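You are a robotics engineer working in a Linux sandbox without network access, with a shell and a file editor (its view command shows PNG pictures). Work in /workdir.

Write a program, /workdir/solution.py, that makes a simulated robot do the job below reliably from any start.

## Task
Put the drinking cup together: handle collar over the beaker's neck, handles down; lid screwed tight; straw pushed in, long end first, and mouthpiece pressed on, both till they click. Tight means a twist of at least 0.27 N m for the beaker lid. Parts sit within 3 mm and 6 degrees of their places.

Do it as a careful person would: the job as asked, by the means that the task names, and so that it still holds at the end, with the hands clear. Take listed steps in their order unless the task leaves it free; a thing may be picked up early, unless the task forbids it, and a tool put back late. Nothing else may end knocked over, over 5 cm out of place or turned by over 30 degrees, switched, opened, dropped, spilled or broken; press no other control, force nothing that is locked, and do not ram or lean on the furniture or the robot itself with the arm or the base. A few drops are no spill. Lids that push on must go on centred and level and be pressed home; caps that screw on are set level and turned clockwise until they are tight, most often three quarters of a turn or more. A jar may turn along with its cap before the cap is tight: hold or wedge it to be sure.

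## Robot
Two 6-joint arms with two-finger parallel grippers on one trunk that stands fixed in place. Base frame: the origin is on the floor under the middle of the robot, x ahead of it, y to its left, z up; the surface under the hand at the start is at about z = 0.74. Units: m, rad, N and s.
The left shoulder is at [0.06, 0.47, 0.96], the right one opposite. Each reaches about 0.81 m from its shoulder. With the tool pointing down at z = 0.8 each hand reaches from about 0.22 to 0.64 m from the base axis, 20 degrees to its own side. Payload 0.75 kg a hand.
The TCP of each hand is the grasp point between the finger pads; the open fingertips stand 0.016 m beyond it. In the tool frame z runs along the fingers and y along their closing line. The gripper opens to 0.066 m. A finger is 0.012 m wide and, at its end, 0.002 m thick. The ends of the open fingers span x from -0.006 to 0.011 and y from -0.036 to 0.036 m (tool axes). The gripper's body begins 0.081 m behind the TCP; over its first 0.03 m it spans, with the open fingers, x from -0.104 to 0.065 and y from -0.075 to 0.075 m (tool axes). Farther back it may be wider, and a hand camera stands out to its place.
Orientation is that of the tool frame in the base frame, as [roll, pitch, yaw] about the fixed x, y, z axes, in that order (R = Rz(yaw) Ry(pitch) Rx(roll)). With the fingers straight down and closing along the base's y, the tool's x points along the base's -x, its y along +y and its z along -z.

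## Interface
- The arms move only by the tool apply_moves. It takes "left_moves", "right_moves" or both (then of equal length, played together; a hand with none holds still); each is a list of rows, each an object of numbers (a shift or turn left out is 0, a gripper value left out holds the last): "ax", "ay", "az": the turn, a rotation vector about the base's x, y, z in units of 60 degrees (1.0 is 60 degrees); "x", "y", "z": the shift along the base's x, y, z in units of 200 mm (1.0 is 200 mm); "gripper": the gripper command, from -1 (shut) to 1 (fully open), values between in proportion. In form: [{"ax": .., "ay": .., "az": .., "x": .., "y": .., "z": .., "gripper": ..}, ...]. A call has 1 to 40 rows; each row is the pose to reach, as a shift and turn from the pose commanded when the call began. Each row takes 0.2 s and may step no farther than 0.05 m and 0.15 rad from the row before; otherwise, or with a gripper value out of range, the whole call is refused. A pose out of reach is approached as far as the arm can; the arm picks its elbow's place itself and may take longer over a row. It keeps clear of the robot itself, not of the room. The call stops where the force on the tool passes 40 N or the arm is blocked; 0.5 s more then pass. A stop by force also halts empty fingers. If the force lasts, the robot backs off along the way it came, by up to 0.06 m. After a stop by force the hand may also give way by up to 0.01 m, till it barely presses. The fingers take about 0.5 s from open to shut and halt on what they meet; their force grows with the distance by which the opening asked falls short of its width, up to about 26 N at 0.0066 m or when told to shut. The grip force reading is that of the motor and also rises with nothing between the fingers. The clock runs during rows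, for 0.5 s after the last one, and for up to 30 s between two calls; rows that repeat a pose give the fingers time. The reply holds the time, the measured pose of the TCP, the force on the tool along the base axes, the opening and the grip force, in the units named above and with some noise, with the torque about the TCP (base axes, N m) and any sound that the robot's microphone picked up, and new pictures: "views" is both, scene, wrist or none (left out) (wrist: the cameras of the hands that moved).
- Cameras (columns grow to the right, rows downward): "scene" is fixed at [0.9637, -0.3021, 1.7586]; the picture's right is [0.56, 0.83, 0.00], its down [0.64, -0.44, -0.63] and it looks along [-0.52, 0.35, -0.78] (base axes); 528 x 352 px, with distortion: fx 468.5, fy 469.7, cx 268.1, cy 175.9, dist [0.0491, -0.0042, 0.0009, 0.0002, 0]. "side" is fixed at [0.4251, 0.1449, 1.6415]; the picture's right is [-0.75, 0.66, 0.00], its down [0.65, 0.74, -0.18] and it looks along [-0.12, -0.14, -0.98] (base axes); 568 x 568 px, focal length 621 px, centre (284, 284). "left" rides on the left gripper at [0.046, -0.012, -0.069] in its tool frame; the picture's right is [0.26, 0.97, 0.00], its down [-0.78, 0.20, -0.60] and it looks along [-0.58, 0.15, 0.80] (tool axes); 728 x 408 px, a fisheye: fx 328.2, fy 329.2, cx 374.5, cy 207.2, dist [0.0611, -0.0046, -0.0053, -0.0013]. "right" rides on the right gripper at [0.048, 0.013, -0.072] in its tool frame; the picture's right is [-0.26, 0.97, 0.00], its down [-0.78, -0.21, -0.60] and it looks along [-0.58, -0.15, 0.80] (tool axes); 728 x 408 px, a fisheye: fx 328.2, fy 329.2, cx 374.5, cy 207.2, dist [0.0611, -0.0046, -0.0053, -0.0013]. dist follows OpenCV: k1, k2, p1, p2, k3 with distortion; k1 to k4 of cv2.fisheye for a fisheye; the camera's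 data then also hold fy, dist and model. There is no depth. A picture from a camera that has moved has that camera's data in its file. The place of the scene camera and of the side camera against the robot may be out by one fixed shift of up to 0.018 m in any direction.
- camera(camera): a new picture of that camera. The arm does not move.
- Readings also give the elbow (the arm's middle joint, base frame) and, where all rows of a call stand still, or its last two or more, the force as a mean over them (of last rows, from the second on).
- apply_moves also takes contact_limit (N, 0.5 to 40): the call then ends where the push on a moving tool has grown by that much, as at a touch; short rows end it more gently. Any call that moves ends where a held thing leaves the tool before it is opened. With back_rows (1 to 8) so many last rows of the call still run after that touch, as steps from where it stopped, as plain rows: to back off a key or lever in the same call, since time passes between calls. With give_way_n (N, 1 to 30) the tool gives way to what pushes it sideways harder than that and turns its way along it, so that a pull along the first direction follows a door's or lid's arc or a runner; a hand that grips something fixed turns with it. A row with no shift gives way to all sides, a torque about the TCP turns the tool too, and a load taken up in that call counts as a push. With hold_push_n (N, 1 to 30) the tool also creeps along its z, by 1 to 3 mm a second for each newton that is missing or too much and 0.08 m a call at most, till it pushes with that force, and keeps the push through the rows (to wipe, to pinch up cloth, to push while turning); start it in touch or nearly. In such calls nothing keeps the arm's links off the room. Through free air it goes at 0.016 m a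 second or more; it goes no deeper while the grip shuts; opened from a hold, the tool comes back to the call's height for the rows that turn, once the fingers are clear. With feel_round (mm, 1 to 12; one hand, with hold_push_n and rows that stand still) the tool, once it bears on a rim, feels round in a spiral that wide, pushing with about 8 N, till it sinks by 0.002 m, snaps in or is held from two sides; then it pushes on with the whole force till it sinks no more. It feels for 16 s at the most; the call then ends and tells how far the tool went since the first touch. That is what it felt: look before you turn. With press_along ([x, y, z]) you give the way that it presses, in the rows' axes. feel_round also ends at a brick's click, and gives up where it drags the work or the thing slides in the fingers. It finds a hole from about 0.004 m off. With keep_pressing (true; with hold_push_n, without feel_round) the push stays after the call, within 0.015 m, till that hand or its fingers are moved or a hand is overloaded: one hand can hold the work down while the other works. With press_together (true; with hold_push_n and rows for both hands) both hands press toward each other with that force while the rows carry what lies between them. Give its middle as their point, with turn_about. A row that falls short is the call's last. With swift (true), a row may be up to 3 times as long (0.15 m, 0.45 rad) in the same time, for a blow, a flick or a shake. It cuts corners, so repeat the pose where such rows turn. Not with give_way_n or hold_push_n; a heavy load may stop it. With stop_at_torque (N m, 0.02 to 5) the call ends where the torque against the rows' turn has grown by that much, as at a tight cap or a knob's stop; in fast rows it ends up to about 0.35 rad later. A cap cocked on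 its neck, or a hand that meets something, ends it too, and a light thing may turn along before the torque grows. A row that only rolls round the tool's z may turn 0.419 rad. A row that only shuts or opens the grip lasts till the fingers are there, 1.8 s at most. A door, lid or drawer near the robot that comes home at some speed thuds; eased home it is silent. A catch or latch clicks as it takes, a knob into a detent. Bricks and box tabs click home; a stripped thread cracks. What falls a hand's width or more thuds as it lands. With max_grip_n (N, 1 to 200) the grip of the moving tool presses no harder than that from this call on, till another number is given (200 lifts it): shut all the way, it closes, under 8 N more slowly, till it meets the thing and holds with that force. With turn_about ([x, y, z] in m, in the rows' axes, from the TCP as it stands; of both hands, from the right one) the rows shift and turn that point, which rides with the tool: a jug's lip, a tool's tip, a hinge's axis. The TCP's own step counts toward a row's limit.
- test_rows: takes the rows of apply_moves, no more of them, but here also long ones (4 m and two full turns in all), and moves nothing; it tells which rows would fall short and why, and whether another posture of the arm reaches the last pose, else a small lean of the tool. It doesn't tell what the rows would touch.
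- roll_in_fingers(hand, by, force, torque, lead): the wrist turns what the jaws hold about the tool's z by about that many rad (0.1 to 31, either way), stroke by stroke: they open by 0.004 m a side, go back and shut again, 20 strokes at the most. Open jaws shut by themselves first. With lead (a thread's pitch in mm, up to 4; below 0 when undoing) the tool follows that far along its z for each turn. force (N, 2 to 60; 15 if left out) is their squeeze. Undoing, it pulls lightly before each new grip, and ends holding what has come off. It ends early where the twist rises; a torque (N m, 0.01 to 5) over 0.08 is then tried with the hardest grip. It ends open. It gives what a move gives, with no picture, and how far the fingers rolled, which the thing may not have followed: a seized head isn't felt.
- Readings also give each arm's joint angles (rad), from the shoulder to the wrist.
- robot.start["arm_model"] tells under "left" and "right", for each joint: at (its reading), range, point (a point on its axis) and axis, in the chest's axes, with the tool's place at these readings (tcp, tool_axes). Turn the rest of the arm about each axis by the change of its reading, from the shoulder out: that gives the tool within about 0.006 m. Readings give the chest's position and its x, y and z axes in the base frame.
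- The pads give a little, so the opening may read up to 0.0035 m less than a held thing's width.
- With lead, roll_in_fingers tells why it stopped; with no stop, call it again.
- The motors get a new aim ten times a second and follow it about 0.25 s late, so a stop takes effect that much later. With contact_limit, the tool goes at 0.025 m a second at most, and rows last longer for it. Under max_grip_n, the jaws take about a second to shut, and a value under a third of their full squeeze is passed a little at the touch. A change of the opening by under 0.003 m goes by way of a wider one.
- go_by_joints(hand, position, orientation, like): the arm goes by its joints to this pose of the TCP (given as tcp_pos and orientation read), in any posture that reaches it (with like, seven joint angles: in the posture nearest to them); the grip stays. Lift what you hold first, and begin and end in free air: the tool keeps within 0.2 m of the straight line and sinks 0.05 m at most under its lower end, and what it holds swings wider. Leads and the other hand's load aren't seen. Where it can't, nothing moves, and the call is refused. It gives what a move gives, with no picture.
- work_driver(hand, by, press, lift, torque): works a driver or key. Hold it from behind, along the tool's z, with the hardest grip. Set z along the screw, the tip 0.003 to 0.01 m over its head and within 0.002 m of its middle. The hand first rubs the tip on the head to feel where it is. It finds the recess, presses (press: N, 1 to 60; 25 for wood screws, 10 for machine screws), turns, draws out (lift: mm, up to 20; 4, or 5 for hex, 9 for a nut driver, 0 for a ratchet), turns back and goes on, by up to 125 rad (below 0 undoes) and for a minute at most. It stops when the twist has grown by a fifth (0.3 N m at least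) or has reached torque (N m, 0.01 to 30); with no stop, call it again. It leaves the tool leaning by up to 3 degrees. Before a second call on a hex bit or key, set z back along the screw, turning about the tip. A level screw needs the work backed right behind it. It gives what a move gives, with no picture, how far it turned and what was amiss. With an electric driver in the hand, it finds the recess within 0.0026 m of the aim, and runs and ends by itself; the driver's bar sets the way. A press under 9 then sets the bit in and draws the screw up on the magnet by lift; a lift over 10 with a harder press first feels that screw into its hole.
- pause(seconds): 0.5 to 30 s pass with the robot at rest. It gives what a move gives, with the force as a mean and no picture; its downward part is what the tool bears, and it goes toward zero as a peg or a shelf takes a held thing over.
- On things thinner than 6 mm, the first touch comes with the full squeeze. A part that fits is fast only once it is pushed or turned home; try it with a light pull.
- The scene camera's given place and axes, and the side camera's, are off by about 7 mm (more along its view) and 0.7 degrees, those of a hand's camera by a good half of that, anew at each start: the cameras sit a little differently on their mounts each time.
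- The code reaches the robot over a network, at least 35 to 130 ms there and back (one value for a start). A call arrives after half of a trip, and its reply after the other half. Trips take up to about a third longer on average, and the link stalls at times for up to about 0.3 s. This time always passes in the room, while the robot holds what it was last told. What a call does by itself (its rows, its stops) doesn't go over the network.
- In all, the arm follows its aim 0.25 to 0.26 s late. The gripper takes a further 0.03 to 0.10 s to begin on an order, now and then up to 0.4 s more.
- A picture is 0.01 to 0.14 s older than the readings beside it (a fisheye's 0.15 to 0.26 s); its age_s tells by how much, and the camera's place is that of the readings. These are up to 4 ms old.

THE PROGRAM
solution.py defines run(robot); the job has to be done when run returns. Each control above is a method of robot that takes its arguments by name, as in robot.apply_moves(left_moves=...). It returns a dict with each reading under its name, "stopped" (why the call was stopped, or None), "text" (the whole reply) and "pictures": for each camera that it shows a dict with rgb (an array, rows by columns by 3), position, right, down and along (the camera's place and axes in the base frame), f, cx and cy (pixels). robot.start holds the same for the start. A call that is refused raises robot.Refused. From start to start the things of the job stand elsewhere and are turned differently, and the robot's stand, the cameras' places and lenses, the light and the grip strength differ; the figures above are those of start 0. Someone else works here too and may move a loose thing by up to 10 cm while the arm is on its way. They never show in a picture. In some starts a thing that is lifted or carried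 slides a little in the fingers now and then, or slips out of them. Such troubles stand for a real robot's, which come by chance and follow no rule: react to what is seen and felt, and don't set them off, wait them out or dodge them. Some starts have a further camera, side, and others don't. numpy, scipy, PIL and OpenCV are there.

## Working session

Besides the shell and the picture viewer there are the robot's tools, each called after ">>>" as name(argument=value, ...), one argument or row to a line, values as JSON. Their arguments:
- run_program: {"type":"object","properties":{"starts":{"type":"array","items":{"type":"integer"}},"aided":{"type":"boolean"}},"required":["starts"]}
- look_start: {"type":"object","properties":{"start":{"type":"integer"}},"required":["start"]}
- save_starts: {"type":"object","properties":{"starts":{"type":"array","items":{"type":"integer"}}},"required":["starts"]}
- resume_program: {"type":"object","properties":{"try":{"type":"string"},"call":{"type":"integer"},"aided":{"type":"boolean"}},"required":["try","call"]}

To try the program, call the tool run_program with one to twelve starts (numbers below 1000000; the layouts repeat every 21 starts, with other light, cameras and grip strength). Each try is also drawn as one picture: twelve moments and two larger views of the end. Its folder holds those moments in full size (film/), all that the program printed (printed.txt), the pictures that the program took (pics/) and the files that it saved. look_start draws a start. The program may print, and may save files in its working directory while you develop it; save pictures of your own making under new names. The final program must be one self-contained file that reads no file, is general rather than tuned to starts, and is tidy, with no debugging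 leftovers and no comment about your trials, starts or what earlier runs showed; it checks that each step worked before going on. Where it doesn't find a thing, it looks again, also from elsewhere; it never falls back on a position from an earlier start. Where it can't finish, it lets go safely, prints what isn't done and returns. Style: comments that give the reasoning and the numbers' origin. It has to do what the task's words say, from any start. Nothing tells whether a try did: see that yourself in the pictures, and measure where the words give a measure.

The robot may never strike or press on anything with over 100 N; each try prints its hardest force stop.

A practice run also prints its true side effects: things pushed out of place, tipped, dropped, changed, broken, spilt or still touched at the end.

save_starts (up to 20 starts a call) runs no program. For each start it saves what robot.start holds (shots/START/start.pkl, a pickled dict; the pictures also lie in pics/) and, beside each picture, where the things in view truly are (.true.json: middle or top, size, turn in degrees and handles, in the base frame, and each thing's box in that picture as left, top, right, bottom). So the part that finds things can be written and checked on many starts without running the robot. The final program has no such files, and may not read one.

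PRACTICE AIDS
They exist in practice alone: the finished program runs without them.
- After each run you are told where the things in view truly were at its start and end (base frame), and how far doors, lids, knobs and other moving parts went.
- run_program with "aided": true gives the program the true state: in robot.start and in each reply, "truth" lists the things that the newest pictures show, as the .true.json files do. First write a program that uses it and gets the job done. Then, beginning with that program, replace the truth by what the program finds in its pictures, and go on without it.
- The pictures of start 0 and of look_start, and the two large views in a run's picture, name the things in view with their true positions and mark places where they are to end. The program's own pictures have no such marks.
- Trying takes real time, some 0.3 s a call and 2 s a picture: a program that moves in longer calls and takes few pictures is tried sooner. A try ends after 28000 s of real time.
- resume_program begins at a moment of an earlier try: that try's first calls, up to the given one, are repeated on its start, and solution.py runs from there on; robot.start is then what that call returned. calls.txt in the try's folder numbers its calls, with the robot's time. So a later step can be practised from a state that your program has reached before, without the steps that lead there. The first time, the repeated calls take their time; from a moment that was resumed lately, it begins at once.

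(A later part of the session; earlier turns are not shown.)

```bash
cd /workdir && cat src/50_world.py src/55_clutter.py
```

```text
# ---------------------------------------------------------------------------------------------
# What is known of the room
# ---------------------------------------------------------------------------------------------

def root(covariance):
    values, vectors = np.linalg.eigh(covariance)
    return vectors * np.sqrt(np.maximum(values, 0))


def box(x, y, z):
    return bar(list(itertools.product(x, y)), 2, *z)


# The hand behind its fingers (tool axes, mm): rail, bracket, camera and wrist.
HAND_BOXES = (((-45, 35), (-75, 75), (-125, -66)), ((-108, -40), (-28, 28), (-130, -78)),
              ((30, 66), (-30, 30), (-110, -60)), ((-35, 35), (-35, 35), (-230, -125)))
HAND_SHAPE = [piece for limits in HAND_BOXES for piece in box(*limits)]


class World:
    """One Kalman filter over both arms' errors and all things' poses.

    Each picture ties a hand to the things that it shows, and the things stand on a level table
    of known height. So the arms calibrate themselves as they look, and both come to agree on
    where things are."""

    def __init__(self, robot):
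        self.robot = robot
        self.arms = {name: Arm(robot, name) for name in ("left", "right")}
        self.poses, self.parents = {}, {}  # A thing rides on the table (None), a hand or a thing.
        self.seen = set()  # In the last look.
        self.missing = set(SHAPES) - set(IN_HOLDER)  # Not found yet, or not where they should be.
        sizes = {**dict.fromkeys(self.arms, len(ARM_ERRORS)), **dict.fromkeys(SHAPES, 6)}
        ends = np.cumsum(list(sizes.values()))
        self.blocks = {name: slice(end - size, end) for (name, size), end in zip(sizes.items(), ends)}
        self.covariance = np.zeros((ends[-1], ends[-1]))
        for name in self.arms:
            self.covariance[self.blocks[name], self.blocks[name]] = np.diag(ARM_ERRORS ** 2)
        self.clutter = np.empty((0, 3))  # Points on things that have no part in the job.
        self.last_joints = {name: arm.joints for name, arm in self.arms.items()}

    def pose(self, name):
        if name is None:
            return np.eye(4)
        if name in self.arms:
            return self.arms[name].pose()
        return self.pose(self.parents[name]) @ self.poses[name]

    def place(self, name):
        return self.pose(name)[:3, 3]

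    def riders(self, name):
        return [rider for rider, parent in self.parents.items() if parent == name]

    def put(self, name, pose, parent, ways):
        """Forgets a thing's past; it is now at `pose` (base frame) and rides on `parent`."""
        self.poses[name], self.parents[name] = inverse(self.pose(parent)) @ pose, parent
        block = self.blocks[name]
        self.covariance[block] = self.covariance[:, block] = 0
        self.covariance[block, block] = ways @ ways.T
        self.missing.discard(name)

    def loosen(self, name, factor):
        """A thing may have been jolted: by `factor` times what it drifts between two looks."""
        ways = factor * self.drift(name)
        self.covariance[self.blocks[name], self.blocks[name]] += ways @ ways.T

    def drift(self, name):
        if self.parents[name] is None:
            return on_table(0.6 * MM, 0.6 * DEG)
        if self.parents[name] in self.arms:  # It turns about the pads, most easily round their line.
            return spread([0.4 * MM, 0.2 * MM, 0.4 * MM], [0.3 * DEG, 0.7 * DEG, 0.3 * DEG],
                          lever=10 * MM * EZ - self.poses[name][:3, 3])
        return spread(0.15 * MM, [0.3 * DEG, 0.3 * DEG, 1.5 * DEG])

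    def lose(self, name):
        """A thing has left the hand and lies somewhere under where it was."""
        self.put(name, resting(name, middle_of(name, self.pose(name))), None, on_table(10 * MM, 5 * DEG))
        self.missing.add(name)

    def note_drops(self):
        """Jaws that have shut on nothing have lost their load."""
        for arm in self.arms.values():
            for name in self.riders(arm.name):
                if arm.gap < 3 * MM:
                    self.lose(name)

    def picture(self, arm, data=None):
        data = data or self.robot.camera(camera=arm.name)["pictures"][arm.name]
        blinds = finger_shape(arm.gap)
        for other in self.arms.values():
            if other is not arm:
                relative = inverse(arm.pose()) @ other.pose()
                blinds += [carry(relative, piece) for piece in finger_shape(other.gap) + HAND_SHAPE]
        return Picture(data, None, arm.mount, arm.grey, blinds)

    def fit(self, pictures, names):
        """Fits the named things in the pictures (by hand). Returns the guesses, and how their
        unknowns bear on the filter's state."""
        count = len(self.covariance)
        drifts = np.zeros((count, count))
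        for name in self.poses:
            drifts[self.blocks[name], self.blocks[name]] = self.drift(name)
        ways = np.c_[root(self.covariance), drifts]
        unknowns = Unknowns(2 * count, [slice(count + self.blocks[name].start, count + self.blocks[name].stop)
                                        for name in self.poses])
        guesses = {name: Guess(arm.pose(), arm.error_effects() @ ways[self.blocks[name]], unknowns)
                   for name, arm in self.arms.items()}
        guesses.update({name: Guess(pose, ways[self.blocks[name]], unknowns, name=name)
                        for name, pose in self.poses.items()})
        for name, parent in self.parents.items():
            guesses[name].parent = guesses.get(parent)
        for name, picture in pictures.items():
            picture.carrier = guesses[name]
        shown = [guesses[name] for name in names]
        fit_edges(pictures.values(), shown)
        if any(g.expected >= 20 and g.share() < 0.75 for g in shown):
            # Something is farther off than edges reach: go by the patches of colour first.
            plain = unknowns.values, sum(g.support for g in shown)
            unknowns.values = np.zeros(2 * count)
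            fit_blobs(pictures.values(), shown, 50)
            fit_edges(pictures.values(), shown, (14, 9, 9, 5, 3, 2))
            if sum(g.support for g in shown) < plain[1]:
                unknowns.values = plain[0]
                fit_edges(pictures.values(), shown, (5, 3, 2))
        return guesses, ways, unknowns

    def look(self, *arms, data=None):
        """Takes a picture with each of these hands and brings all that they show up to date."""
        for name, arm in self.arms.items():
            # Play and bending change the errors a little with every move.
            travel = min(norm(arm.joints - self.last_joints[name]), 1.0)
            joints = np.arange(6) + self.blocks[name].start
            self.covariance[joints, joints] += 0.0004 ** 2 + 0.002 ** 2 * travel
            self.last_joints[name] = arm.joints
        self.note_drops()
        pictures = {arm.name: self.picture(arm, data and data[arm.name]) for arm in arms}
        names, searched = set(self.poses), set()
        while True:
            guesses, ways, unknowns = self.fit(pictures, sorted(names))
            wrong = [name for name in names if guesses[name].expected >= 12 and guesses[name].share() < 0.55]
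            if wrong:
                # One misplaced thing drags the fit of the others, so drop the worst and fit again.
                worst = min(wrong, key=lambda name: guesses[name].share())
                names.remove(worst)
                vouched_for = any(guesses[rider].support >= 30 and guesses[rider].share() > 0.55
                                  for rider in self.riders(worst))
                if guesses[worst].expected >= 30 and not vouched_for:
                    self.missing.add(worst)
                continue
            sought = [name for name in SHAPES if name in self.missing - searched]
            searched.update(sought)
            # Finding a thing also finds what rides on it.
            found = [name for name in sought if name in self.missing and self.refind(name, pictures)]
            if not found:
                break
            names.update(found, *map(self.riders, found))
        self.covariance = ways @ unknowns.covariance @ ways.T
        for name, arm in self.arms.items():
            arm.errors = arm.errors + ways[self.blocks[name]] @ unknowns.values
        for name in self.poses:
            self.poses[name] = guesses[name].pose()
        self.seen = {name for name in names if guesses[name].support >= 15}
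        if self.parents.get("lid") == "beaker" and {"collar", "lid"} <= self.seen:
            self.seen.add("beaker")  # From above, they hide it.
        self.missing -= self.seen
        return pictures, guesses

    def likely_poses(self, name):
        """Where a missing thing may be other than on the table, as (pose, parent, reach in pixels)."""
        parent = self.parents.get(name)
        if parent in self.arms:  # Turned between the pads.
            hand = self.pose(parent)
            return [(turned(self.pose(name), turn(hand[:3, 1] * angle * DEG), carry(hand, 10 * MM * EZ)), parent, 30)
                    for angle in range(-90, 91, 5)]
        poses = []
        if name in IN_HOLDER and "holder" in self.poses:
            poses.append((self.pose("holder") @ make_pose(IN_HOLDER[name]), "holder", 5))
        if name in SEAT and name in self.poses and "beaker" in self.poses:
            seat = shifted(self.pose("beaker"), SEAT[name] * EZ)
            poses += [(pose, "beaker", 12) for pose in (all_round(seat, 60)[:30] if name == "collar" else [seat])]
        return poses

    def refind(self, name, pictures):
        """Makes a new guess at a missing thing: at a likely place, or else anywhere on the table."""
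        likely = self.likely_poses(name)
        scores = np.zeros(len(likely))
        for picture in pictures.values():
            others = [picture.mask(other) for other in SHAPES if other != name and other != "holder"]
            hidden = np.isfinite(picture.blinds) | np.any(others, axis=0)
            scores = np.maximum(scores, [slide(picture, name, pose, hidden, reach)[1] for pose, _, reach in likely])
        if likely and scores.max() > 0.5:
            pose, parent, _ = likely[scores.argmax()]
            self.put(name, pose, parent, spread(2 * MM, 2 * DEG, lever=middle_of(name, np.eye(4))))
            self.loosen(name, 5)
            return True
        if self.parents.get(name) in self.arms:
            return False  # The jaws are still on it.
        for picture in pictures.values():
            carrier = picture.carrier
            pose = search(picture, name, root(carrier.ways @ carrier.unknowns.covariance @ carrier.ways.T))
            if pose is not None and name == "holder":
                pose = self.orient_holder(picture, pose)
            if pose is not None:
                self.put(name, pose, None, on_table(20 * MM, 6 * DEG))
                for part, spot in IN_HOLDER.items():
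                    if name == "holder" and self.parents.get(part, name) == name:
                        self.put(part, pose @ make_pose(spot), name, spread([0.6 * MM, 0.6 * MM, 0.3 * MM], 1.5 * DEG))
                self.missing -= set(self.riders(name))
                return True
        return False

    def block_out(self, picture, names):
        """Has a picture treat these things as it treats the fingers: as hiding what is behind them."""
        drawn = [picture.draw(SHAPES[name], picture.seen_from(self.pose(name))) for name in names]
        picture.blinds = np.min(drawn + [picture.blinds], axis=0)

    def locate(self, name, pictures, place):
        """Finds a thing that may have fallen any way, even onto another, in pictures from several sides."""
        for picture in pictures:
            self.block_out(picture, set(self.poses) - self.missing - {name, *self.riders(name)})
            picture.blinds[(picture.rgb.max(2) > CLIPPED) & ~picture.mask(name)] = 0  # Glare hides it as well.

        def tried(pose, doubt):
            ways = any_way(name, pose, doubt * MM, doubt * DEG)
            merit, pose = trial(pictures, name, pose, ways, spread(1.5 * MM, 0.3 * DEG))
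            if merit and name == "lid":
                merit += np.mean([hole_contrast(picture, pose) for picture in pictures])
            return merit * on_work_area(middle_of(name, pose)), pose

        fits = [(0, None)] + [tried(pose, 10) for pose in free_poses(pictures, name, place)]
        merit, pose = max(fits, key=lambda item: item[0])
        # A pose that it was likely to take anyway stands unless another fits clearly better.
        if name not in self.missing and tried(self.pose(name), 1)[0] >= merit - 0.1:
            return
        if merit and name == "beaker" and lean(pose) < 20 * DEG:
            self.put(name, resting(name, middle_of(name, pose)), None, on_table(10 * MM, 5 * DEG))
        elif merit:
            raised = carry(pose, POINTS[name])[:, 2].min() > TABLE + 12 * MM  # Over the beaker's foot, too.
            on_cup = name != "beaker" and raised and norm((middle_of(name, pose) - self.place("beaker"))[:2]) < 20 * MM
            parent = "beaker" if on_cup else None
            self.put(name, pose, parent, any_way(name, inverse(self.pose(parent)) @ pose, 4 * MM, 5 * DEG))

    def orient_holder(self, picture, pose):
        """The block looks the same turned half round: what stands in it tells which way it is."""
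        parts = [part for part in IN_HOLDER if self.parents.get(part, "holder") == "holder"]
        both = [pose, turned(pose, turn(np.pi * EZ))]
        scores = [sum(slide(picture, part, way @ make_pose(IN_HOLDER[part]), np.isfinite(picture.blinds), 5)[1]
                      for part in parts) for way in both]
        return both[np.argmax(scores)] if not parts or abs(scores[0] - scores[1]) > 0.25 else None


# ---------------------------------------------------------------------------------------------
# Things that share the table and must not be touched
# ---------------------------------------------------------------------------------------------

# A glass tumbler and a steel mug have no colour of their own. They are known by their round
# edges: (radius, height) in mm, the highest first.
VESSELS = (((38.5, 91), (27, 3)), ((36, 174), (39.5, 148)))
BALL = 31 * MM  # Radius of the pink balls.
CELL = 1.5 * MM
GRID = np.moveaxis(np.mgrid[0.25:0.75:CELL, -0.5:0.5:CELL], 0, -1)


def ring_evidence(picture, radius, height):
    """For a level ring round each point of GRID: how much of it lies along edges, and how much is in view."""
    pixels = picture.pixel(np.insert(GRID, 2, TABLE + height, axis=-1))
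    hidden = cv2.dilate(np.isfinite(picture.blinds).astype(np.uint8), np.ones((9, 9)))
    shown = picture.within(pixels, 3) & (sample(hidden, pixels) == 0)
    level = sample(np.log(cv2.GaussianBlur(picture.rgb.mean(2), (0, 0), 0.7) + 10), pixels)
    slope = (cv2.Scharr(level, -1, 1, 0) + 1j * cv2.Scharr(level, -1, 0, 1)) / 32
    # Squared, an edge from light to dark is the same as one from dark to light.
    edges = shown * gaussian_filter(slope ** 2, 0.8) / (gaussian_filter(abs(slope) ** 2, 0.8) + 0.05 ** 2)
    steps = np.arange(-32, 33) * CELL
    offsets = steps + 1j * steps[:, None]
    ring = np.exp(-((abs(offsets) - radius) / (2.5 * MM)) ** 2)
    ring /= ring.sum()
    radial = ring * np.exp(2j * np.angle(offsets))
    return (cv2.filter2D(edges.real, -1, radial.real) + cv2.filter2D(edges.imag, -1, radial.imag),
            cv2.filter2D(shown.astype(np.float32), -1, ring))


def vessel_scores(pictures, rings):
    found, shown = np.sum([ring_evidence(picture, r * MM, z * MM) for picture in pictures for r, z in rings], axis=0)
    return found / (shown + 0.5 * len(rings))


def find_balls(pictures):
    """The middles of the balls, each from the picture that shows it most fully."""
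    sightings = []
    for picture in pictures:
        _, _, stats, centres = cv2.connectedComponentsWithStats(picture.mask("ball").astype(np.uint8))
        for area, centre in zip(stats[1:, cv2.CC_STAT_AREA], centres[1:]):
            middle = picture.point_at_height(centre, TABLE + BALL + 1 * MM)
            full = np.pi * (picture.focal[0] * BALL / norm(middle - picture.camera()[:3, 3])) ** 2
            if 0.35 < area / full < 1.5 and on_work_area(middle, margin=0.2):  # The hand stands out that far.
                sightings.append((abs(area / full - 1), middle))
    balls = []
    for _, middle in sorted(sightings, key=lambda item: item[0]):
        if all(norm(middle - ball) > 1.3 * BALL for ball in balls):
            balls.append(middle)
    return balls


def find_clutter(world, pictures):
    """Points on the vessels and balls that these pictures show."""
    known = [name for name in world.poses if name not in world.missing]
    for picture in pictures:
        balls = cv2.morphologyEx(picture.mask("ball").astype(np.uint8), cv2.MORPH_OPEN, np.ones((7, 7)))
        picture.blinds = np.where(balls, 0, picture.blinds)
        world.block_out(picture, known)
    free = np.all([norm(GRID - world.place(name)[:2]) > 55 * MM for name in known], axis=0)
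    dome = [(BALL / MM * np.sin(a), BALL / MM * np.cos(a)) for a in np.linspace(0.1, 2, 7)]
    clouds = [np.vstack(lathe(dome)) + middle for middle in find_balls(pictures)]
    for rings in VESSELS:
        scores, top = vessel_scores(pictures, rings) * free, rings[0][1] + 1
        # The table's own mottling stays under 0.15. A close runner-up is kept clear of as well.
        least = max(0.15, 0.8 * scores.max())
        while scores.max() > least:
            place = GRID.reshape(-1, 2)[scores.argmax()]
            clouds.append(np.vstack(lathe([(41, 0), (41, top), (26, top + 1), (11, top + 2)])) + [*place, TABLE])
            scores[norm(GRID - place) < 60 * MM] = 0
    return thinned(np.vstack([world.clutter] + clouds))
```

```bash
cd /workdir && cat src/60_plan.py; cat dev/hooks.py dev/res.py dev/mk.sh dev/few.py
```

```text
# ---------------------------------------------------------------------------------------------
# Choosing grasps
# ---------------------------------------------------------------------------------------------

@functools.lru_cache
def hand_boxes(gap, stroke=0.0):
    """The hand as boxes (tool axes, mm), with the room that its fingers need to close from `gap` by `stroke`."""
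    sections = np.array(FINGER_SECTIONS[::-1])
    cuts = np.array([np.interp([-66, -42, -22, -8, 4, 15.3], sections[:, 0], column) for column in sections.T]).T
    apart = np.array([gap - stroke, gap]) / MM / 2
    return np.array(list(HAND_BOXES) + [(back[1:3], np.sort(side * ([front[3], back[4]] + apart)), (back[0], front[0]))
                                        for back, front in zip(cuts, cuts[1:]) for side in (1, -1)])


def clearance(pose, gap, points, stroke=0.0):
    """The least distance from a hand at `pose` to these points."""
    low, high = hand_boxes(gap, stroke).T[..., None].astype(np.float32) * MM
    local = np.ascontiguousarray(carry(inverse(pose), points).T, np.float32)[:, None]
    outside = np.maximum(abs(local - (low + high) / 2) - (high - low) / 2, 0)
    return np.sqrt((outside * outside).sum(0).min(initial=1))


BODY_POINTS = np.vstack([lattice(*limits) for limits in HAND_BOXES])
HAND_POINTS = np.vstack([lattice(*limits) for limits in hand_boxes(OPEN)])


class Grasp:
    """A way to hold a thing: `tool` is the tool's pose in the thing's axes.

    The pads close across `width` at `point`, which lies at `pad` in the tool's axes (all mm).
    The fingers lean by `pitch` toward `yaw` (degrees); with no `roll` about them, they close level.
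    A grasp that is not `final` serves to bring the thing nearer or turn it over, but not to fit it.
    One that is `skew` twists the thing as the jaws close, and is a last resort."""

    def __init__(self, point, pad, width, yaw, pitch, roll=0, final=True, skew=False):
        rotation = turn(yaw * DEG * EZ) @ turn((np.pi - pitch * DEG) * EY) @ turn(roll * DEG * EZ)
        self.tool = make_pose((point - rotation @ pad) * MM, rotation)
        self.width = width * MM
        self.opening = min(self.width + (14 if skew else 20) * MM, OPEN)
        self.final = final and abs(pitch) <= 90
        self.skew = skew
        # To fit a part, it is best held from above, and so that it lies on the camera's side.
        self.cost = abs(yaw) / 180 + abs(pitch) / 90 if self.final else np.inf

    def way_out(self, tool):
        """The direction in which the open fingers come off the thing: upward past it, or else straight back."""
        return unit(EZ - tool[2, 1] * tool[:3, 1]) if self.final else -tool[:3, 2]

    def room(self, tool, points):
        """How far these points stay from the hand till its pads are 2 mm off the thing."""
        return clearance(tool, self.opening, points, self.opening - self.width - 4 * MM)


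ANY_PITCH = range(-165, 181, 15)
GRASPS = {
    "beaker": [Grasp((0, 0, 93), (2, 0, 10), 53, 0, pitch) for pitch in range(0, 61, 15)],
    "collar": [
        # The ring is wider than the jaws open, so the collar is held across a handle ...
        *[Grasp((-49, 0, 56), (2, 0, 6), 22, yaw, pitch) for yaw in (0, 180) for pitch in range(-45, 46, 15)],
        *[Grasp((-61, 0, height), (2, 0, 7), 22, yaw, pitch, final=False)
          for height in (15, 50) for yaw in (0, 180) for pitch in ANY_PITCH],
        # ... also over its corners, since at full reach the hand can't choose its heading ...
        *[Grasp((-61, 0, 41), (2, 0, 6), 22, yaw, pitch, final=False) for yaw in (-20, 20) for pitch in (45, 52, 60)],
        # ... or with one finger in the ring and one behind a handle, or over the corners of the ring's wall.
        *[Grasp((-45.7, 0, 56), (2, 0, 8), 41, yaw, pitch, final=False) for yaw in (90, -90) for pitch in ANY_PITCH],
        *[Grasp(turn(yaw * DEG * EZ) @ (-30.7, 0, 55.5), (2.5, 0, 7), 13, yaw, pitch, roll, final=False)
          for yaw in (50, 70, 90, 110, 130) for pitch in (50, 60, 120, 130) for roll in (90, -90)],
        # Fallen with its handles round the beaker, it leaves the fingers room only at a handle's end.
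        *[Grasp((-61, 0, 16), (2, 0, 7), 18, yaw, pitch, roll, final=False, skew=True)
          for yaw in (55, -55) for pitch in (75, 90, 105) for roll in (0, 180)]],
    "lid": [Grasp((0, 0, 11 if abs(pitch) < 90 else 8), (1, 0, 8), 61.8, 0, pitch) for pitch in ANY_PITCH],
    "straw": [*[Grasp((0, 0, 119), (2.5, 0, 8), 8, 0, pitch) for pitch in range(-90, 91, 10)],
              *[Grasp((0, 0, height), (2.5, 0, 10), 8, 0, pitch, final=False)
                for height in (30, 70) for pitch in ANY_PITCH]],
    "mouthpiece": [*[Grasp((0, 0, 10), (2.5, 0, 10), 14.8, 0, pitch) for pitch in range(-140, 141, 10)],
                   Grasp((0, 0, 14.5), (2.5, 0, 10), 29, 0, 90, 90, final=False)],
}
# Leave out those in which the hand would meet the thing elsewhere than at the pads.
GRASPS = {name: [grasp for grasp in grasps if grasp.room(grasp.tool, POINTS[name]) > 0.5 * MM]
          for name, grasps in GRASPS.items()}
BY_THE_LID = [Grasp((0, 0, 96), (1, 0, 8), 61.8, 0, pitch) for pitch in (0, 15, 30)]  # For the closed cup.
# For screwing, the lid's axis is the wrist's, and the fingertips stay 6 mm clear of the collar.
SCREWING = Grasp((0, 0, 13), (0, 0, 8.5), 61.8, 0, 0)
LIFT = 45 * MM  # Takes the fingers off any part, and the straw out of the holder.
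AWKWARD = 6  # A plan that costs more has a joint near its end or under a centimetre of room.
# The front and top of the robot's base plate, with the margin at which test_rows refuses a pose.
BASE_PLATE = thinned(np.vstack([lattice((170, 170), (-500, 500), (740, 840)),
                                lattice((100, 170), (-500, 500), (840, 840))]))

Plan = namedtuple("Plan", "cost arm grasp start goal fitting")


def points_of(world, names):
    return np.vstack([np.empty((0, 3))] + [carry(world.pose(name), CLOUDS[name]) for name in names])


def obstacles(world, *but):
    """Points on all that stands about, except the named things."""
    carried = [part for arm in world.arms for name in world.riders(arm) for part in [name] + world.riders(name)]
    standing = [name for name in world.poses if name not in (*but, *carried, *world.missing)]
    return np.vstack([BASE_PLATE, world.clutter, points_of(world, standing)])


def tool_for(pose, grasp):
    """The tool's pose on a thing, raised a little if a fingertip would dig into the table."""
    tool = pose @ grasp.tool
    tips = carry(tool, np.array([[-2.3, 0, 15.3], [7.9, 0, 15.3]]) * MM)[:, 2] - abs(tool[2, 1]) * grasp.opening / 2
    return shifted(tool, max(TABLE + 1 * MM - tips.min(), 0) * EZ)


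def easiest(arm, grasp, poses, rise, others, support):
    """Of these poses of a thing, the one in which the arm best holds it and lifts it by `rise`.

    The hand is to keep well away from the points `others`, and just clear of those of the `support`."""
    now, options = arm.read_pose[:3, :3], []
    for pose in poses:
        upward = pose[2, :3] @ grasp.tool[:3, :3]
        slant = max(abs(upward[1]) - abs(grasp.tool[2, 1]), 0)
        if slant < 0.6 and upward[2] < 0.1:  # Jaws roughly as level as meant, fingers not pointing up.
            tool = tool_for(pose, grasp)
            # What has failed before is likely to fail again.
            failures = sum(abs(tool - other).max() < 0.3 and norm((tool - other)[:3, 3]) < 15 * MM
                           for other in arm.failed_grasps)
            strain = max(arm.strain(tool), arm.strain(shifted(tool, rise * EZ)))
            askew = 8 * slant + 2 * abs(upward[1]) + 1.5 * (1 + upward[2]) + 2 * AWKWARD * grasp.skew
            turning = 0.1 * (3 - (now * tool[:3, :3]).sum())
            options.append((strain + askew + turning + 2 * failures, pose, tool))
    best = np.inf, None
    for strain, pose, tool in sorted(options, key=lambda option: option[0]):
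        if strain >= best[0]:
            break
        before = shifted(tool, LIFT * grasp.way_out(tool))
        room = carry(tool, BODY_POINTS)[:, 2].min() - TABLE
        if room > 3 * MM and arm.strain(before) < np.inf and grasp.room(shifted(tool, 4 * MM * EZ), support) > 3 * MM:
            room = min(room, *[grasp.room(there, others) for there in (before, tool, shifted(tool, rise * EZ))])
            cost = strain + max(2.5 - room / (10 * MM), 0) ** 2
            if room > 3 * MM and cost < best[0]:
                best = cost, pose
    return best


def screwing_strain(arm, place):
    return arm.strain(arm.down([place[0], place[1], TABLE + ENTRY["lid"] + 10 * MM + LIFT]))


def elbow_room(points, place):
    """How far from `place` the table is free. Tall things count as nearer, since the hand reaches
    out over its load."""
    return (norm(points[:, :2] - place[:2]) - 55 * MM * (points[:, 2] > TABLE + 0.14)).min()


def free_spots(world, name):
    """Three places on the table, well apart, that have room for a thing and suit both arms."""
    arms, points = world.arms.values(), obstacles(world, name, *world.riders(name))

    def cost(spot):
        farther_reach = max(norm(spot - arm.shoulder[:2]) for arm in arms)
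        return (min(screwing_strain(arm, spot) for arm in arms) + 10 * max(farther_reach - 0.57, 0)
                + 2 * norm(spot - world.place(name)[:2]) + (max(0.13 - elbow_room(points, spot), 0) / 0.03) ** 2)

    spots = []
    for spot in sorted(np.mgrid[0.28:0.47:0.02, -0.2:0.21:0.02].reshape(2, -1).T, key=cost):
        if all(norm(spot - other) > 0.09 for other in spots):
            spots.append(spot)
    return spots[:3]


class Planner:
    """Plans the next move of one thing. Costs are arrays with an entry for each (arm, grasp)."""

    def __init__(self, world, name, held=None):
        self.world, self.name = world, name
        grasps = BY_THE_LID if "lid" in world.riders(name) else GRASPS[name]
        self.holds = list(itertools.product(world.arms.values(), grasps))
        self.cup = [part for part in ["beaker"] + world.riders("beaker") if part != name]
        self.held = held
        if held:  # Then that is the only way to begin.
            self.taking, self.starts = np.r_[np.full(len(self.holds), np.inf), 0], None
            self.holds.append(held)
        else:
            own = KDTree(points_of(world, [name]))
            support = [thing for group in (self.cup, {"holder"} - world.missing) for thing in group
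                       if name != "beaker" and own.query(points_of(world, group))[0].min() < 12 * MM]
            self.taking, self.starts = self.rate(look_alikes(name, world.pose(name)), support)

    def others(self, support):
        return obstacles(self.world, self.name, *self.world.riders(self.name), *support)

    def rate(self, poses, support=(), rise=LIFT):
        others = self.others(support)
        others = others[norm(others - poses[0][:3, 3]) < 0.3] if poses else others
        support = points_of(self.world, support)
        costs, poses = zip(*[easiest(arm, grasp, poses, rise, others, support) for arm, grasp in self.holds])
        return np.array(costs), poses

    def roomy(self, poses, support=()):
        tree = KDTree(self.others(support))
        return [pose for pose in poses if tree.query(carry(pose, CLOUDS[self.name]))[0].min() > 12 * MM]

    def cheapest(self, costs, goals, fitting=False):
        i = (self.taking + costs).argmin()
        return Plan(self.taking[i] + costs[i], *self.holds[i], self.starts and self.starts[i], goals[i], fitting)

    def to_cup(self):
        """Straight to the seat, or if that is awkward, to a stopover from which it is easier."""
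        seats = self.roomy(all_round(shifted(self.world.pose("beaker"), SEAT[self.name] * EZ)), self.cup)
        seating, goals = self.rate(seats, self.cup, max(ENTRY[self.name] - SEAT[self.name] + 20 * MM, LIFT))
        seating = seating + [grasp.cost for _, grasp in self.holds]
        direct = self.cheapest(seating, goals, fitting=True)
        if direct.cost < (2 * AWKWARD if self.held else AWKWARD):
            return direct
        return min(direct, self.to_table(seating), key=lambda option: option.cost)

    def to_table(self, seating=0):
        """To a free spot, in the pose from which the thing is best taken on to its seat."""
        stops = []
        for rest in zip(*[all_rests(self.name, spot, 30) for spot in free_spots(self.world, self.name)]):
            stops += [(rank + lean(stop), *self.rate(self.roomy(look_alikes(self.name, stop))))
                      for rank, turns in enumerate(rest) for stop in turns]
            fees, costs, goals = zip(*stops)
            costs, ahead = np.array(costs), seating
            for _ in range(3):  # Turning a thing right over takes several stopovers.
                onward = (costs + ahead).min(1) + fees
                ahead = np.minimum(seating, (costs + onward[:, None]).min(0) + AWKWARD)
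            best = min(map(self.cheapest, costs + onward[:, None], goals), key=lambda option: option.cost)
            if best.cost < 1.5 * AWKWARD:
                break
        return best


# ---- dev hooks ----
import re, os, pickle, time, traceback
np.set_printoptions(precision=1, suppress=True, linewidth=200)
_LOG = open('log.txt', 'w'); _S = {'n': 0, 'truth': {}, 'time': 0}
TN = {'beaker': 'drinking beaker', 'collar': 'handle collar', 'lid': 'beaker lid', 'straw': 'valve straw', 'mouthpiece': 'mouthpiece', 'holder': 'straw holder'}
def dbg(*a):
    a = [f'{x:.2f}' if isinstance(x, float) else x for x in a]
    _print(f"[{_S['n']} {_S['time']:.0f}s]", re.sub(r'(?<=\S) +', ' ', ' '.join(map(str, a))).replace('[ ', '[').replace('array', ''), file=_LOG); _LOG.flush()
_print = print
def print(*a):
    dbg('PRINT', *a)
    if 'Error' in str(a) or 'error' in str(a): dbg(traceback.format_exc()); _print('CRASH', *a)
    if not QUIET: _print(*a)
QUIET = True
class _Rec:
    def __init__(s, r):
        s._r = r; s.start = r.start; s.Refused = r.Refused; s.calls = []; s._note(r.start)
    def _note(s, rep):
        for t in rep.get('truth') or []: _S['truth'][t['name']] = _S.setdefault('all', {})[t['name'], str(t.get('centre'))] = dict(t, n=_S['n'])
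        _S['time'] = rep.get('time', _S['time'])
    def __getattr__(s, k):
        def f(**kw):
            _S['n'] += 1
            try: rep = getattr(s._r, k)(**kw)
            except s.Refused as e:
                dbg('REFUSED', k, e); s.calls.append((k, kw, str(e))); raise
            s._note(rep)
            c = dict(rep); c['pictures'] = {n: dict(p, rgb=cv2.imencode('.png', p['rgb'])[1]) for n, p in (rep.get('pictures') or {}).items()}
            s.calls.append((k, kw, c))
            for l in rep['text'].splitlines():
                if k != 'camera' and not l.startswith(('time', 'left_', 'right_', 'chest', 'left joints', 'right joints')): dbg('  TEXT', k, l)
            return rep
        return f
def _overlay(pic, gs):
    im = pic.rgb[..., ::-1].astype(np.uint8).copy()
    cs, _ = cv2.findContours(np.isfinite(pic.blinds).astype(np.uint8), cv2.RETR_LIST, cv2.CHAIN_APPROX_NONE); cv2.drawContours(im, cs, -1, (0, 110, 0), 1)
    for g, hid in zip(gs, covers(pic, gs)):
        T = pic.seen_from(g.world()); P, _ = pic.outline(SHAPES[g.name], T)
        for u in np.rint(pic.project(carry(T, P))).astype(int):
            if pic.within(u): im[u[1], u[0]] = (128, 0, 128) if hid[u[1], u[0]] else (0, 0, 255)
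    return im
_look = World.look
def _look2(self, *arms, **kw):
    t0 = time.process_time(); out = _look(self, *arms, **kw); pics, gs = out
    os.makedirs('ov', exist_ok=True)
    for h, p in pics.items(): cv2.imwrite(f"ov/{_S['n']:04d}_{h}.jpg", _overlay(p, [gs[n] for n in self.poses]), [1, 92, cv2.IMWRITE_JPEG_SAMPLING_FACTOR, cv2.IMWRITE_JPEG_SAMPLING_FACTOR_444])
    s = ''
    for n in self.poses:
        g = gs[n]
        if g.expected:
            s += f' {n[:3]} {g.support}/{g.expected}'
            t = _S['truth'].get(TN[n])
            if t and t['n'] >= _S['n'] - 1: s += str(np.rint((middle_of(n, self.pose(n)) - t['centre']) * 1e3).astype(int)) + (f"t{t['tilt']}/{lean(self.pose(n))/DEG:.0f}" if t['tilt'] or lean(self.pose(n)) > DEG else '')
    dbg('look', ''.join(a.name[0] for a in arms), s, 'MISSING ' + str(self.missing) if self.missing else '', f'{time.process_time()-t0:.1f}s')
    SNAPS[_S['n']] = pickle.dumps(({k: v for k, v in self.__dict__.items() if k not in ('robot', 'arms', 'pictures')}, {n: {k: v for k, v in a.__dict__.items() if k not in ('robot', 'reply')} for n, a in self.arms.items()}))
    return out
SNAPS = {}
def restore(robot, path, n):
    wd, ad = pickle.loads(pickle.load(open(f'/workdir/runs/{path}/snaps.pkl', 'rb'))[n])
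    s0, calls = pickle.load(open(f'/workdir/runs/{path}/calls.pkl', 'rb'))
    robot.start = {**s0, **robot.pause(seconds=.5)}
    w = World(robot); w.__dict__.update(wd)
    for k, a in w.arms.items(): a.__dict__.update(ad[k])
    return w
World.look = _look2
_run = run
def run(robot):
    r = _Rec(robot)
    try: _run(r)
    except Exception:
        dbg(traceback.format_exc()); _print('CRASH', traceback.format_exc()[-300:])
    finally:
        if not os.environ.get('REPLAY'): pickle.dump((robot.start, r.calls), open('calls.pkl', 'wb')); pickle.dump(SNAPS, open('snaps.pkl', 'wb'))
def tr(n):
    t = _S['truth'].get(TN[n]); return t and f"{n[:3]}{np.rint(np.array(t['centre'][:2]) * 1e3)} y{t['yaw']:.0f} t{t['tilt']} z{t['foot_top_z'][0]*1e3-740:.0f}" + ('' if t['n'] >= _S['n'] - 1 else 'OLD')
def _trace(cls, *names):
    for nm in names:
        def mk(f, nm):
            def g(self, *a, **k):
                d = [x if isinstance(x, str) else x.name if isinstance(x, Arm) else f'{x.arm.name} c{x.cost:.1f} p{180-lean(x.grasp.tool)/DEG:.0f} w{x.grasp.width*1e3:.0f}' if isinstance(x, Plan) else '' for x in a]
                dbg('>', nm, *d); r = f(self, *a, **k)
                if nm in ('enter', 'stroke', 'watch') and (nm != 'watch' or not r): dbg('<', nm, r, *([a[0].twist] if nm == 'stroke' else [tr(a[0])] if nm == 'enter' else []))
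                if nm == 'leave': dbg('< leave', self.world.poses[a[0]][:3, 3] * 1e3, lean(self.world.poses[a[0]]) / DEG, tr(a[0]), tr('beaker'))
                if nm == 'press': dbg('< press', a[1].heard)
                if nm == 'take': dbg('< take gap', a[1].arm.gap * 1e3, 'lean', lean(self.world.pose(a[0])) / DEG)
                if nm == 'inspect': dbg('< inspect', *[f'{n[:3]}{self.world.poses[n][:3, 3] * 1e3}{lean(self.world.poses[n]) / DEG:.1f}' for n in SEAT])
                return r
            return g
        setattr(cls, nm, mk(getattr(cls, nm), nm))
_trace(Job, 'find', 'take', 'set_down', 'fit', 'enter', 'press', 'press_again', 'leave', 'screw', 'stroke', 'recover', 'inspect', 'watch', 'park', 'put_aside')
_trace(Planner, 'to_table')
_loc = World.locate
def _loc2(self, n, pictures, place):
    was = n not in self.missing and self.pose(n); _loc(self, n, pictures, place); t = _S['truth'].get(TN[n])
    dbg('PRINT locate', n, len(pictures), 'MISSING' if n in self.missing else ('kept' if was is not False and np.allclose(was, self.pose(n)) else 'new', self.parents[n], round(lean(self.pose(n)) / DEG), np.rint((middle_of(n, self.pose(n)) - (t['centre'] if t else 0)) * 1e3)), tr(n))
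World.locate = _loc2
_fm = find_mount
def find_mount(p, g):
    m, sh = _fm(p, g); dbg('mount', sh, difference(p[0].mount, m) * 1e3); return m, sh
# ---- practice only: resume ----
_run0 = run
def run(robot):
    import pickle
    s0, _ = pickle.load(open('/workdir/runs/024_start2112/calls.pkl', 'rb'))
    st = {**s0, **robot.start, **robot.pause(seconds=.5)}
    pics = {}
    for c in ('left', 'right', 'scene', 'side'):
        try: pics[c] = robot.camera(camera=c)['pictures'][c]
        except robot.Refused: pass
    st['pictures'] = pics; robot.start = st
    _run0(robot)
#!/bin/bash
# usage: mk.sh [extra files]  -> dev build with hooks
cd /workdir; cat src/*.py "$@" dev/hooks.py > solution.py
MOST_SETBACKS = 4
```

```bash
cd /workdir && cat src/65_hands.py
```

```text
# ---------------------------------------------------------------------------------------------
# Moving about, looking and handling
# ---------------------------------------------------------------------------------------------

# Places (x, distance to the hand's own side) that, looked at in turn, cover the work area.
SURVEY = ((0.42, 0.05), (0.55, 0.0), (0.5, 0.28), (0.3, 0.2))


class Hands:
    """What both hands do whatever the part."""

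    def __init__(self, robot):
        self.robot = robot
        self.world = World(robot)
        self.arms = list(self.world.arms.values())
        self.grasp = None  # Of the thing that is in a hand.
        self.surveyed = False

    def other(self, arm):
        return self.arms[1 - self.arms.index(arm)]

    def way(self, arm, target):
        """Poses that lead to the target over all that stands between. A load is carried no higher
        than it has to be, so that it falls little if it slips."""
        world, start, end = self.world, arm.pose(), arm.joints_for(target)
        if end is None:
            raise Setback(f"the {arm.name} hand can't reach that far")
        points = obstacles(world)
        tree = KDTree(points)
        carried = [part for name in world.riders(arm.name) for part in [name] + world.riders(name)]
        load = np.vstack([15 * MM * EZ, carry(inverse(start), points_of(world, carried))])

        def lowest(pose, floor):
            for height in np.arange(floor, max(floor + 0.1, TABLE + 0.4), 15 * MM):
                there = arm.at_height(pose, height)
                near = points[norm(points - there[:3, 3]) < 0.28]
                # The arm strays by a centimetre on its way, and things are known to about another.
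                if min(clearance(there, arm.gap, near), tree.query(carry(there, load))[0].min(),
                       carry(there, np.vstack([load, BODY_POINTS]))[:, 2].min() - TABLE) > 25 * MM:
                    return height
            raise Setback(f"the {arm.name} hand finds no clear way")

        count = int(max(norm((target - start)[:2, 3]) / (25 * MM), abs(end - arm.joints).max() / 0.2)) + 2
        poses = [arm.pose_at(joints) for joints in np.linspace(arm.joints, end, count)]
        floors = np.linspace(start[2, 3], target[2, 3], count)
        if carried:
            floors[:] = floors.min()
        needed = maximum_filter(list(map(lowest, poses, floors)), 3)
        heights = np.minimum(np.maximum.accumulate(needed), np.maximum.accumulate(needed[::-1])[::-1])
        return [arm.at_height(*pair) for pair in zip(poses, heights)] + [target]

    def travel(self, arm, target, may_ask=True):
        """Goes to a pose; the other hand makes way if it has to."""
        other = self.other(arm)
        other_hand = carry(other.pose(), HAND_POINTS)
        way = self.way(arm, target)
        swept = way + [shifted(pose, -0.1 * EZ) for pose in way]  # Where its load hangs, or it goes next.
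        if may_ask and min(clearance(pose, OPEN, other_hand) for pose in swept) < 35 * MM:
            self.park(other)
        arm.follow(way, 35 * MM)

    def park(self, arm):
        self.travel(arm, arm.down([0.3, -0.3 * arm.side, TABLE + 0.28], 10 * DEG), may_ask=False)

    def watch(self, arm, point, avoid=(), distance=0.2, tilt=30):
        """Aims a hand's camera at a point, if it can from about that distance and with that lean
        (degrees), and clear of the poses `avoid` that the other hand is going to take."""
        points = np.vstack([obstacles(self.world)] + [carry(pose, HAND_POINTS) for pose in avoid])
        views = []
        for farther, leaning, aside in itertools.product(np.arange(0, 0.22, 0.03), (-15, 0, 15, 30), (0, -25, 25)):
            pose = arm.down(point, leaning * DEG, bearing(point - arm.shoulder) + aside * DEG)
            pose = shifted(pose, point - carry(pose @ arm.mount, (distance + farther) * EZ))
            views.append((arm.strain(pose) + farther / 0.1 + abs(aside) / 100 + abs(leaning - tilt) / 40, pose))
        for cost, pose in sorted(views, key=lambda view: view[0]):
            hand = carry(pose, HAND_POINTS)
            # The robot's trunk and base plate end at about x = 0.17.
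            clear_of_robot = (hand[:, 0] > 0.19 - 0.5 * np.maximum(abs(hand[:, 1]) - 0.1, 0)).all()
            if (cost < 12 and clear_of_robot and hand[:, 2].min() > TABLE + 0.11
                    and clearance(pose, OPEN, points) > 40 * MM):
                self.travel(arm, pose, may_ask=not len(avoid))
                return True
        return False

    def view(self, arm, place, distance=0.32, tilt=0):
        """Looks down on a place on the table, and on what lies around it."""
        if self.watch(arm, np.array([place[0], place[1], TABLE + distance / 4]), distance=distance, tilt=tilt):
            return self.world.look(arm)[0][arm.name]
        return None

    def calibrate(self, arm):
        """Finds where the hand's camera truly sits, and the colour that grey has in its pictures."""
        first = self.robot.start["pictures"][arm.name]
        axes = Rotation.from_matrix(np.c_[first["right"], first["down"], first["along"]]).as_matrix()
        given = inverse(arm.read_pose) @ make_pose(first["position"], axes)
        shots, gaps = [first], [arm.gap]
        for place in ([0.27, -0.12 * arm.side, TABLE + 0.29], [0.3, -0.25 * arm.side, TABLE + 0.29]):
            with contextlib.suppress(Setback):  # If the way isn't free, the view from here will do.
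                arm.swing(arm.down(place, 0, 0.3 * arm.side))
            for opening in (8 * MM, 35 * MM, OPEN):
                arm.jaws(opening)
                shots.append(self.robot.camera(camera=arm.name)["pictures"][arm.name])
                gaps.append(arm.gap)
            arm.grey = np.median(shots[-1]["rgb"][:200, 150:550].reshape(-1, 3), 0)  # Mostly table.
            arm.mount, share = find_mount([Picture(shot, None, given, arm.grey) for shot in shots], gaps)
            if share > 0.55:  # Otherwise the fingers stood out too little: try another background.
                break
        self.world.look(arm, data={arm.name: shots[-1]})

    def survey(self):
        """Looks over the table with both hands, for the parts and for what stands about."""
        views = [(self.view(arm, (x, -y * arm.side)), arm, arm.joints) for arm in self.arms for x, y in SURVEY[1:3]]
        views = [view for view in views if view[0]]
        for name in ("beaker", "collar", "lid"):  # Left unfound, a round part would pass for a vessel.
            if name in self.world.missing:
                self.find(name)
        for picture, arm, joints in views:  # By now the arms' errors are known better.
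            picture.carrier, = independent((arm.pose_at(joints), spread(0, 0), None))
        self.world.clutter = find_clutter(self.world, [view[0] for view in views])
        self.surveyed = True

    def hints(self, name):
        """Places where the fixed cameras show a patch of the thing's colour."""
        for camera in [camera for camera in ("side", "scene") if camera in self.robot.start["pictures"]]:
            data = self.robot.camera(camera=camera)["pictures"][camera]
            pose = make_pose(data["position"], np.c_[data["right"], data["down"], data["along"]])
            grey = np.median(data["rgb"].reshape(-1, 3), 0)
            yield from patches(Picture(data, *independent((pose, spread(0, 0), None)), np.eye(4), grey), name)[:2]

    def find(self, name):
        """Looks for a missing thing: where it last was, where the fixed cameras suggest, then all over."""
        holding = self.world.arms.get(self.world.parents.get(name))
        if holding:  # The jaws are on it, but how it lies in them isn't known.
            self.watch(self.other(holding), holding.pose()[:3, 3], [holding.pose()])
            self.world.look(*self.arms)
            if name in self.world.missing and self.world.parents[name]:
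                self.put_aside(name)
            return
        last = [middle_of(name, self.world.pose(name))] if name in self.world.poses else []
        everywhere = [(x, y * side) for x, y in SURVEY for side in (1, -1)]
        for place in itertools.chain(last, self.hints(name), everywhere):
            self.examine(name, place)
            if name not in self.world.missing:
                return
        raise Setback(f"the {name} is nowhere to be seen")

    def examine(self, name, place):
        """Looks for a thing near a place from up to three sides, as one picture can't tell how a fallen part lies."""
        world, pictures = self.world, []
        near, far = sorted(self.arms, key=lambda arm: arm.side * place[1] + len(world.riders(arm.name)))
        if world.riders(far.name) or far.side * place[1] > 0.2:
            far = near
        for arm, distance, tilt in ((near, 0.32, 0), (near, 0.22, 30), (far, 0.24, 15)):
            pictures += filter(None, [self.view(arm, place, distance, tilt)])
            if name not in world.missing:
                place = middle_of(name, world.pose(name))
                if name not in SEAT:
                    return
        if len(pictures) > 1 and name != "holder":
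            world.locate(name, pictures, place)

    def grip(self, name, arm, grasp, start):
        """Closes the jaws on a thing, looking again and again on the way, as it may be moved."""
        world = self.world
        planned = world.pose(name)
        facing = inverse(planned) @ start
        tool = tool_for(start, grasp)
        out = grasp.way_out(tool)
        arm.failed_grasps.append(tool)  # It counts as such until it has worked.

        def failure(message):
            world.missing.add(name)  # It is to be looked at afresh.
            return Setback(message)

        def target():
            world.look(arm)
            pose = world.pose(name)
            if (name not in world.seen or norm((pose - planned)[:3, 3]) > 25 * MM
                    or norm(difference(planned, pose)[3:]) > 15 * DEG):
                raise failure(f"the {name} isn't where it was")
            return tool_for(pose @ facing, grasp)

        self.travel(arm, shifted(tool, LIFT * out))
        if abs(arm.gap - grasp.opening) > 2 * MM:
            arm.jaws(grasp.opening)
        arm.move(shifted(target(), 25 * MM * out), 8 * MM)
        tool = target()
        arm.settle(shifted(tool, 19 * MM * out), tolerance=min((grasp.opening - grasp.width) / 6, 1.5 * MM))
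        if arm.move(tool, 5 * MM) > BLOCKED + 1 * MM:
            raise failure(f"the fingers didn't get round the {name}")
        arm.settle(target(), tolerance=1.2 * MM, tries=3)
        arm.jaws(0)
        # The pads give by up to 3.5 mm; a wider part next to the place aimed at will do as well.
        if not grasp.width / (2 if grasp.skew else 1) - 4.5 * MM < arm.gap < grasp.width + 10 * MM:
            arm.jaws(grasp.opening)
            raise failure(f"the jaws missed the {name}")
        arm.failed_grasps.pop()
        self.grasp = grasp

    def take(self, name, chosen):
        world, arm = self.world, chosen.arm
        self.grip(name, arm, chosen.grasp, chosen.start)
        pads = 8 * MM * EZ - carry(inverse(arm.pose()), world.place(name))
        world.put(name, world.pose(name), arm.name, spread(1.5 * MM, 2.5 * DEG, lever=pads))
        arm.move(shifted(arm.pose(), (LIFT - 5 * MM) * EZ), 6 * MM)
        self.look_holding(name, arm)

    def look_holding(self, name, *arms):
        hand = self.world.parents[name]
        self.world.look(*arms)
        if name in self.world.missing or self.world.parents[name] != hand:
            self.world.missing.add(name)
            raise Setback(f"the {name} isn't in the fingers as it was")

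    def planner(self, name):
        arm = self.world.arms.get(self.world.parents[name])
        if arm is None:
            return Planner(self.world, name)
        grasp = copy.copy(self.grasp)
        grasp.tool = inverse(self.world.poses[name])
        return Planner(self.world, name, (arm, grasp))

    def let_go(self, arm):
        arm.play([arm.slack()])
        arm.jaws(max(self.grasp.opening, min(arm.gap + 15 * MM, OPEN)))
        out = self.grasp.way_out(arm.pose())
        if out[2] < 0.95:
            arm.move(shifted(arm.pose(), 25 * MM * out), 8 * MM)
        arm.lift(LIFT - 5 * MM)

    def lower(self, arm, depth):
        """Lowers a hand by `depth`, or only till its load stands on something."""
        start = arm.pose()
        for step in np.linspace(0, depth, max(int(depth / (8 * MM)), 0) + 2)[1:]:
            if arm.move(shifted(start, -step * EZ), 3 * MM) > BLOCKED:
                break

    def set_down(self, name, goal):
        """Puts what a hand holds on the table, about as `goal` has it."""
        world, arm = self.world, self.world.arms[self.world.parents[name]]
        self.travel(arm, shifted(goal, 30 * MM * EZ) @ inverse(world.poses[name]))
        for height in (15 * MM, 8 * MM):
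            self.look_holding(name, arm)
            arm.settle(shifted(goal, height * EZ) @ inverse(world.poses[name]), tolerance=3 * MM)
        self.lower(arm, 10 * MM)  # A little too deep, to be sure that it stands.
        world.put(name, goal, None, on_table(3 * MM, 3 * DEG))
        self.let_go(arm)
        world.look(arm)

    def put_aside(self, name):
        """Sets a thing down by touch, just as it is held: on a free spot if the hand gets there."""
        world, arm = self.world, self.world.arms[self.world.parents[name]]
        spots = [shifted(arm.pose(), np.r_[spot - arm.pose()[:2, 3], 0]) for spot in free_spots(world, name)]
        try:
            self.travel(arm, min(spots, key=arm.strain))
        except Setback:
            arm.swing()
        self.lower(arm, carry(arm.pose(), HAND_POINTS)[:, 2].min() - TABLE - 3 * MM)
        world.lose(name)
        self.let_go(arm)
```

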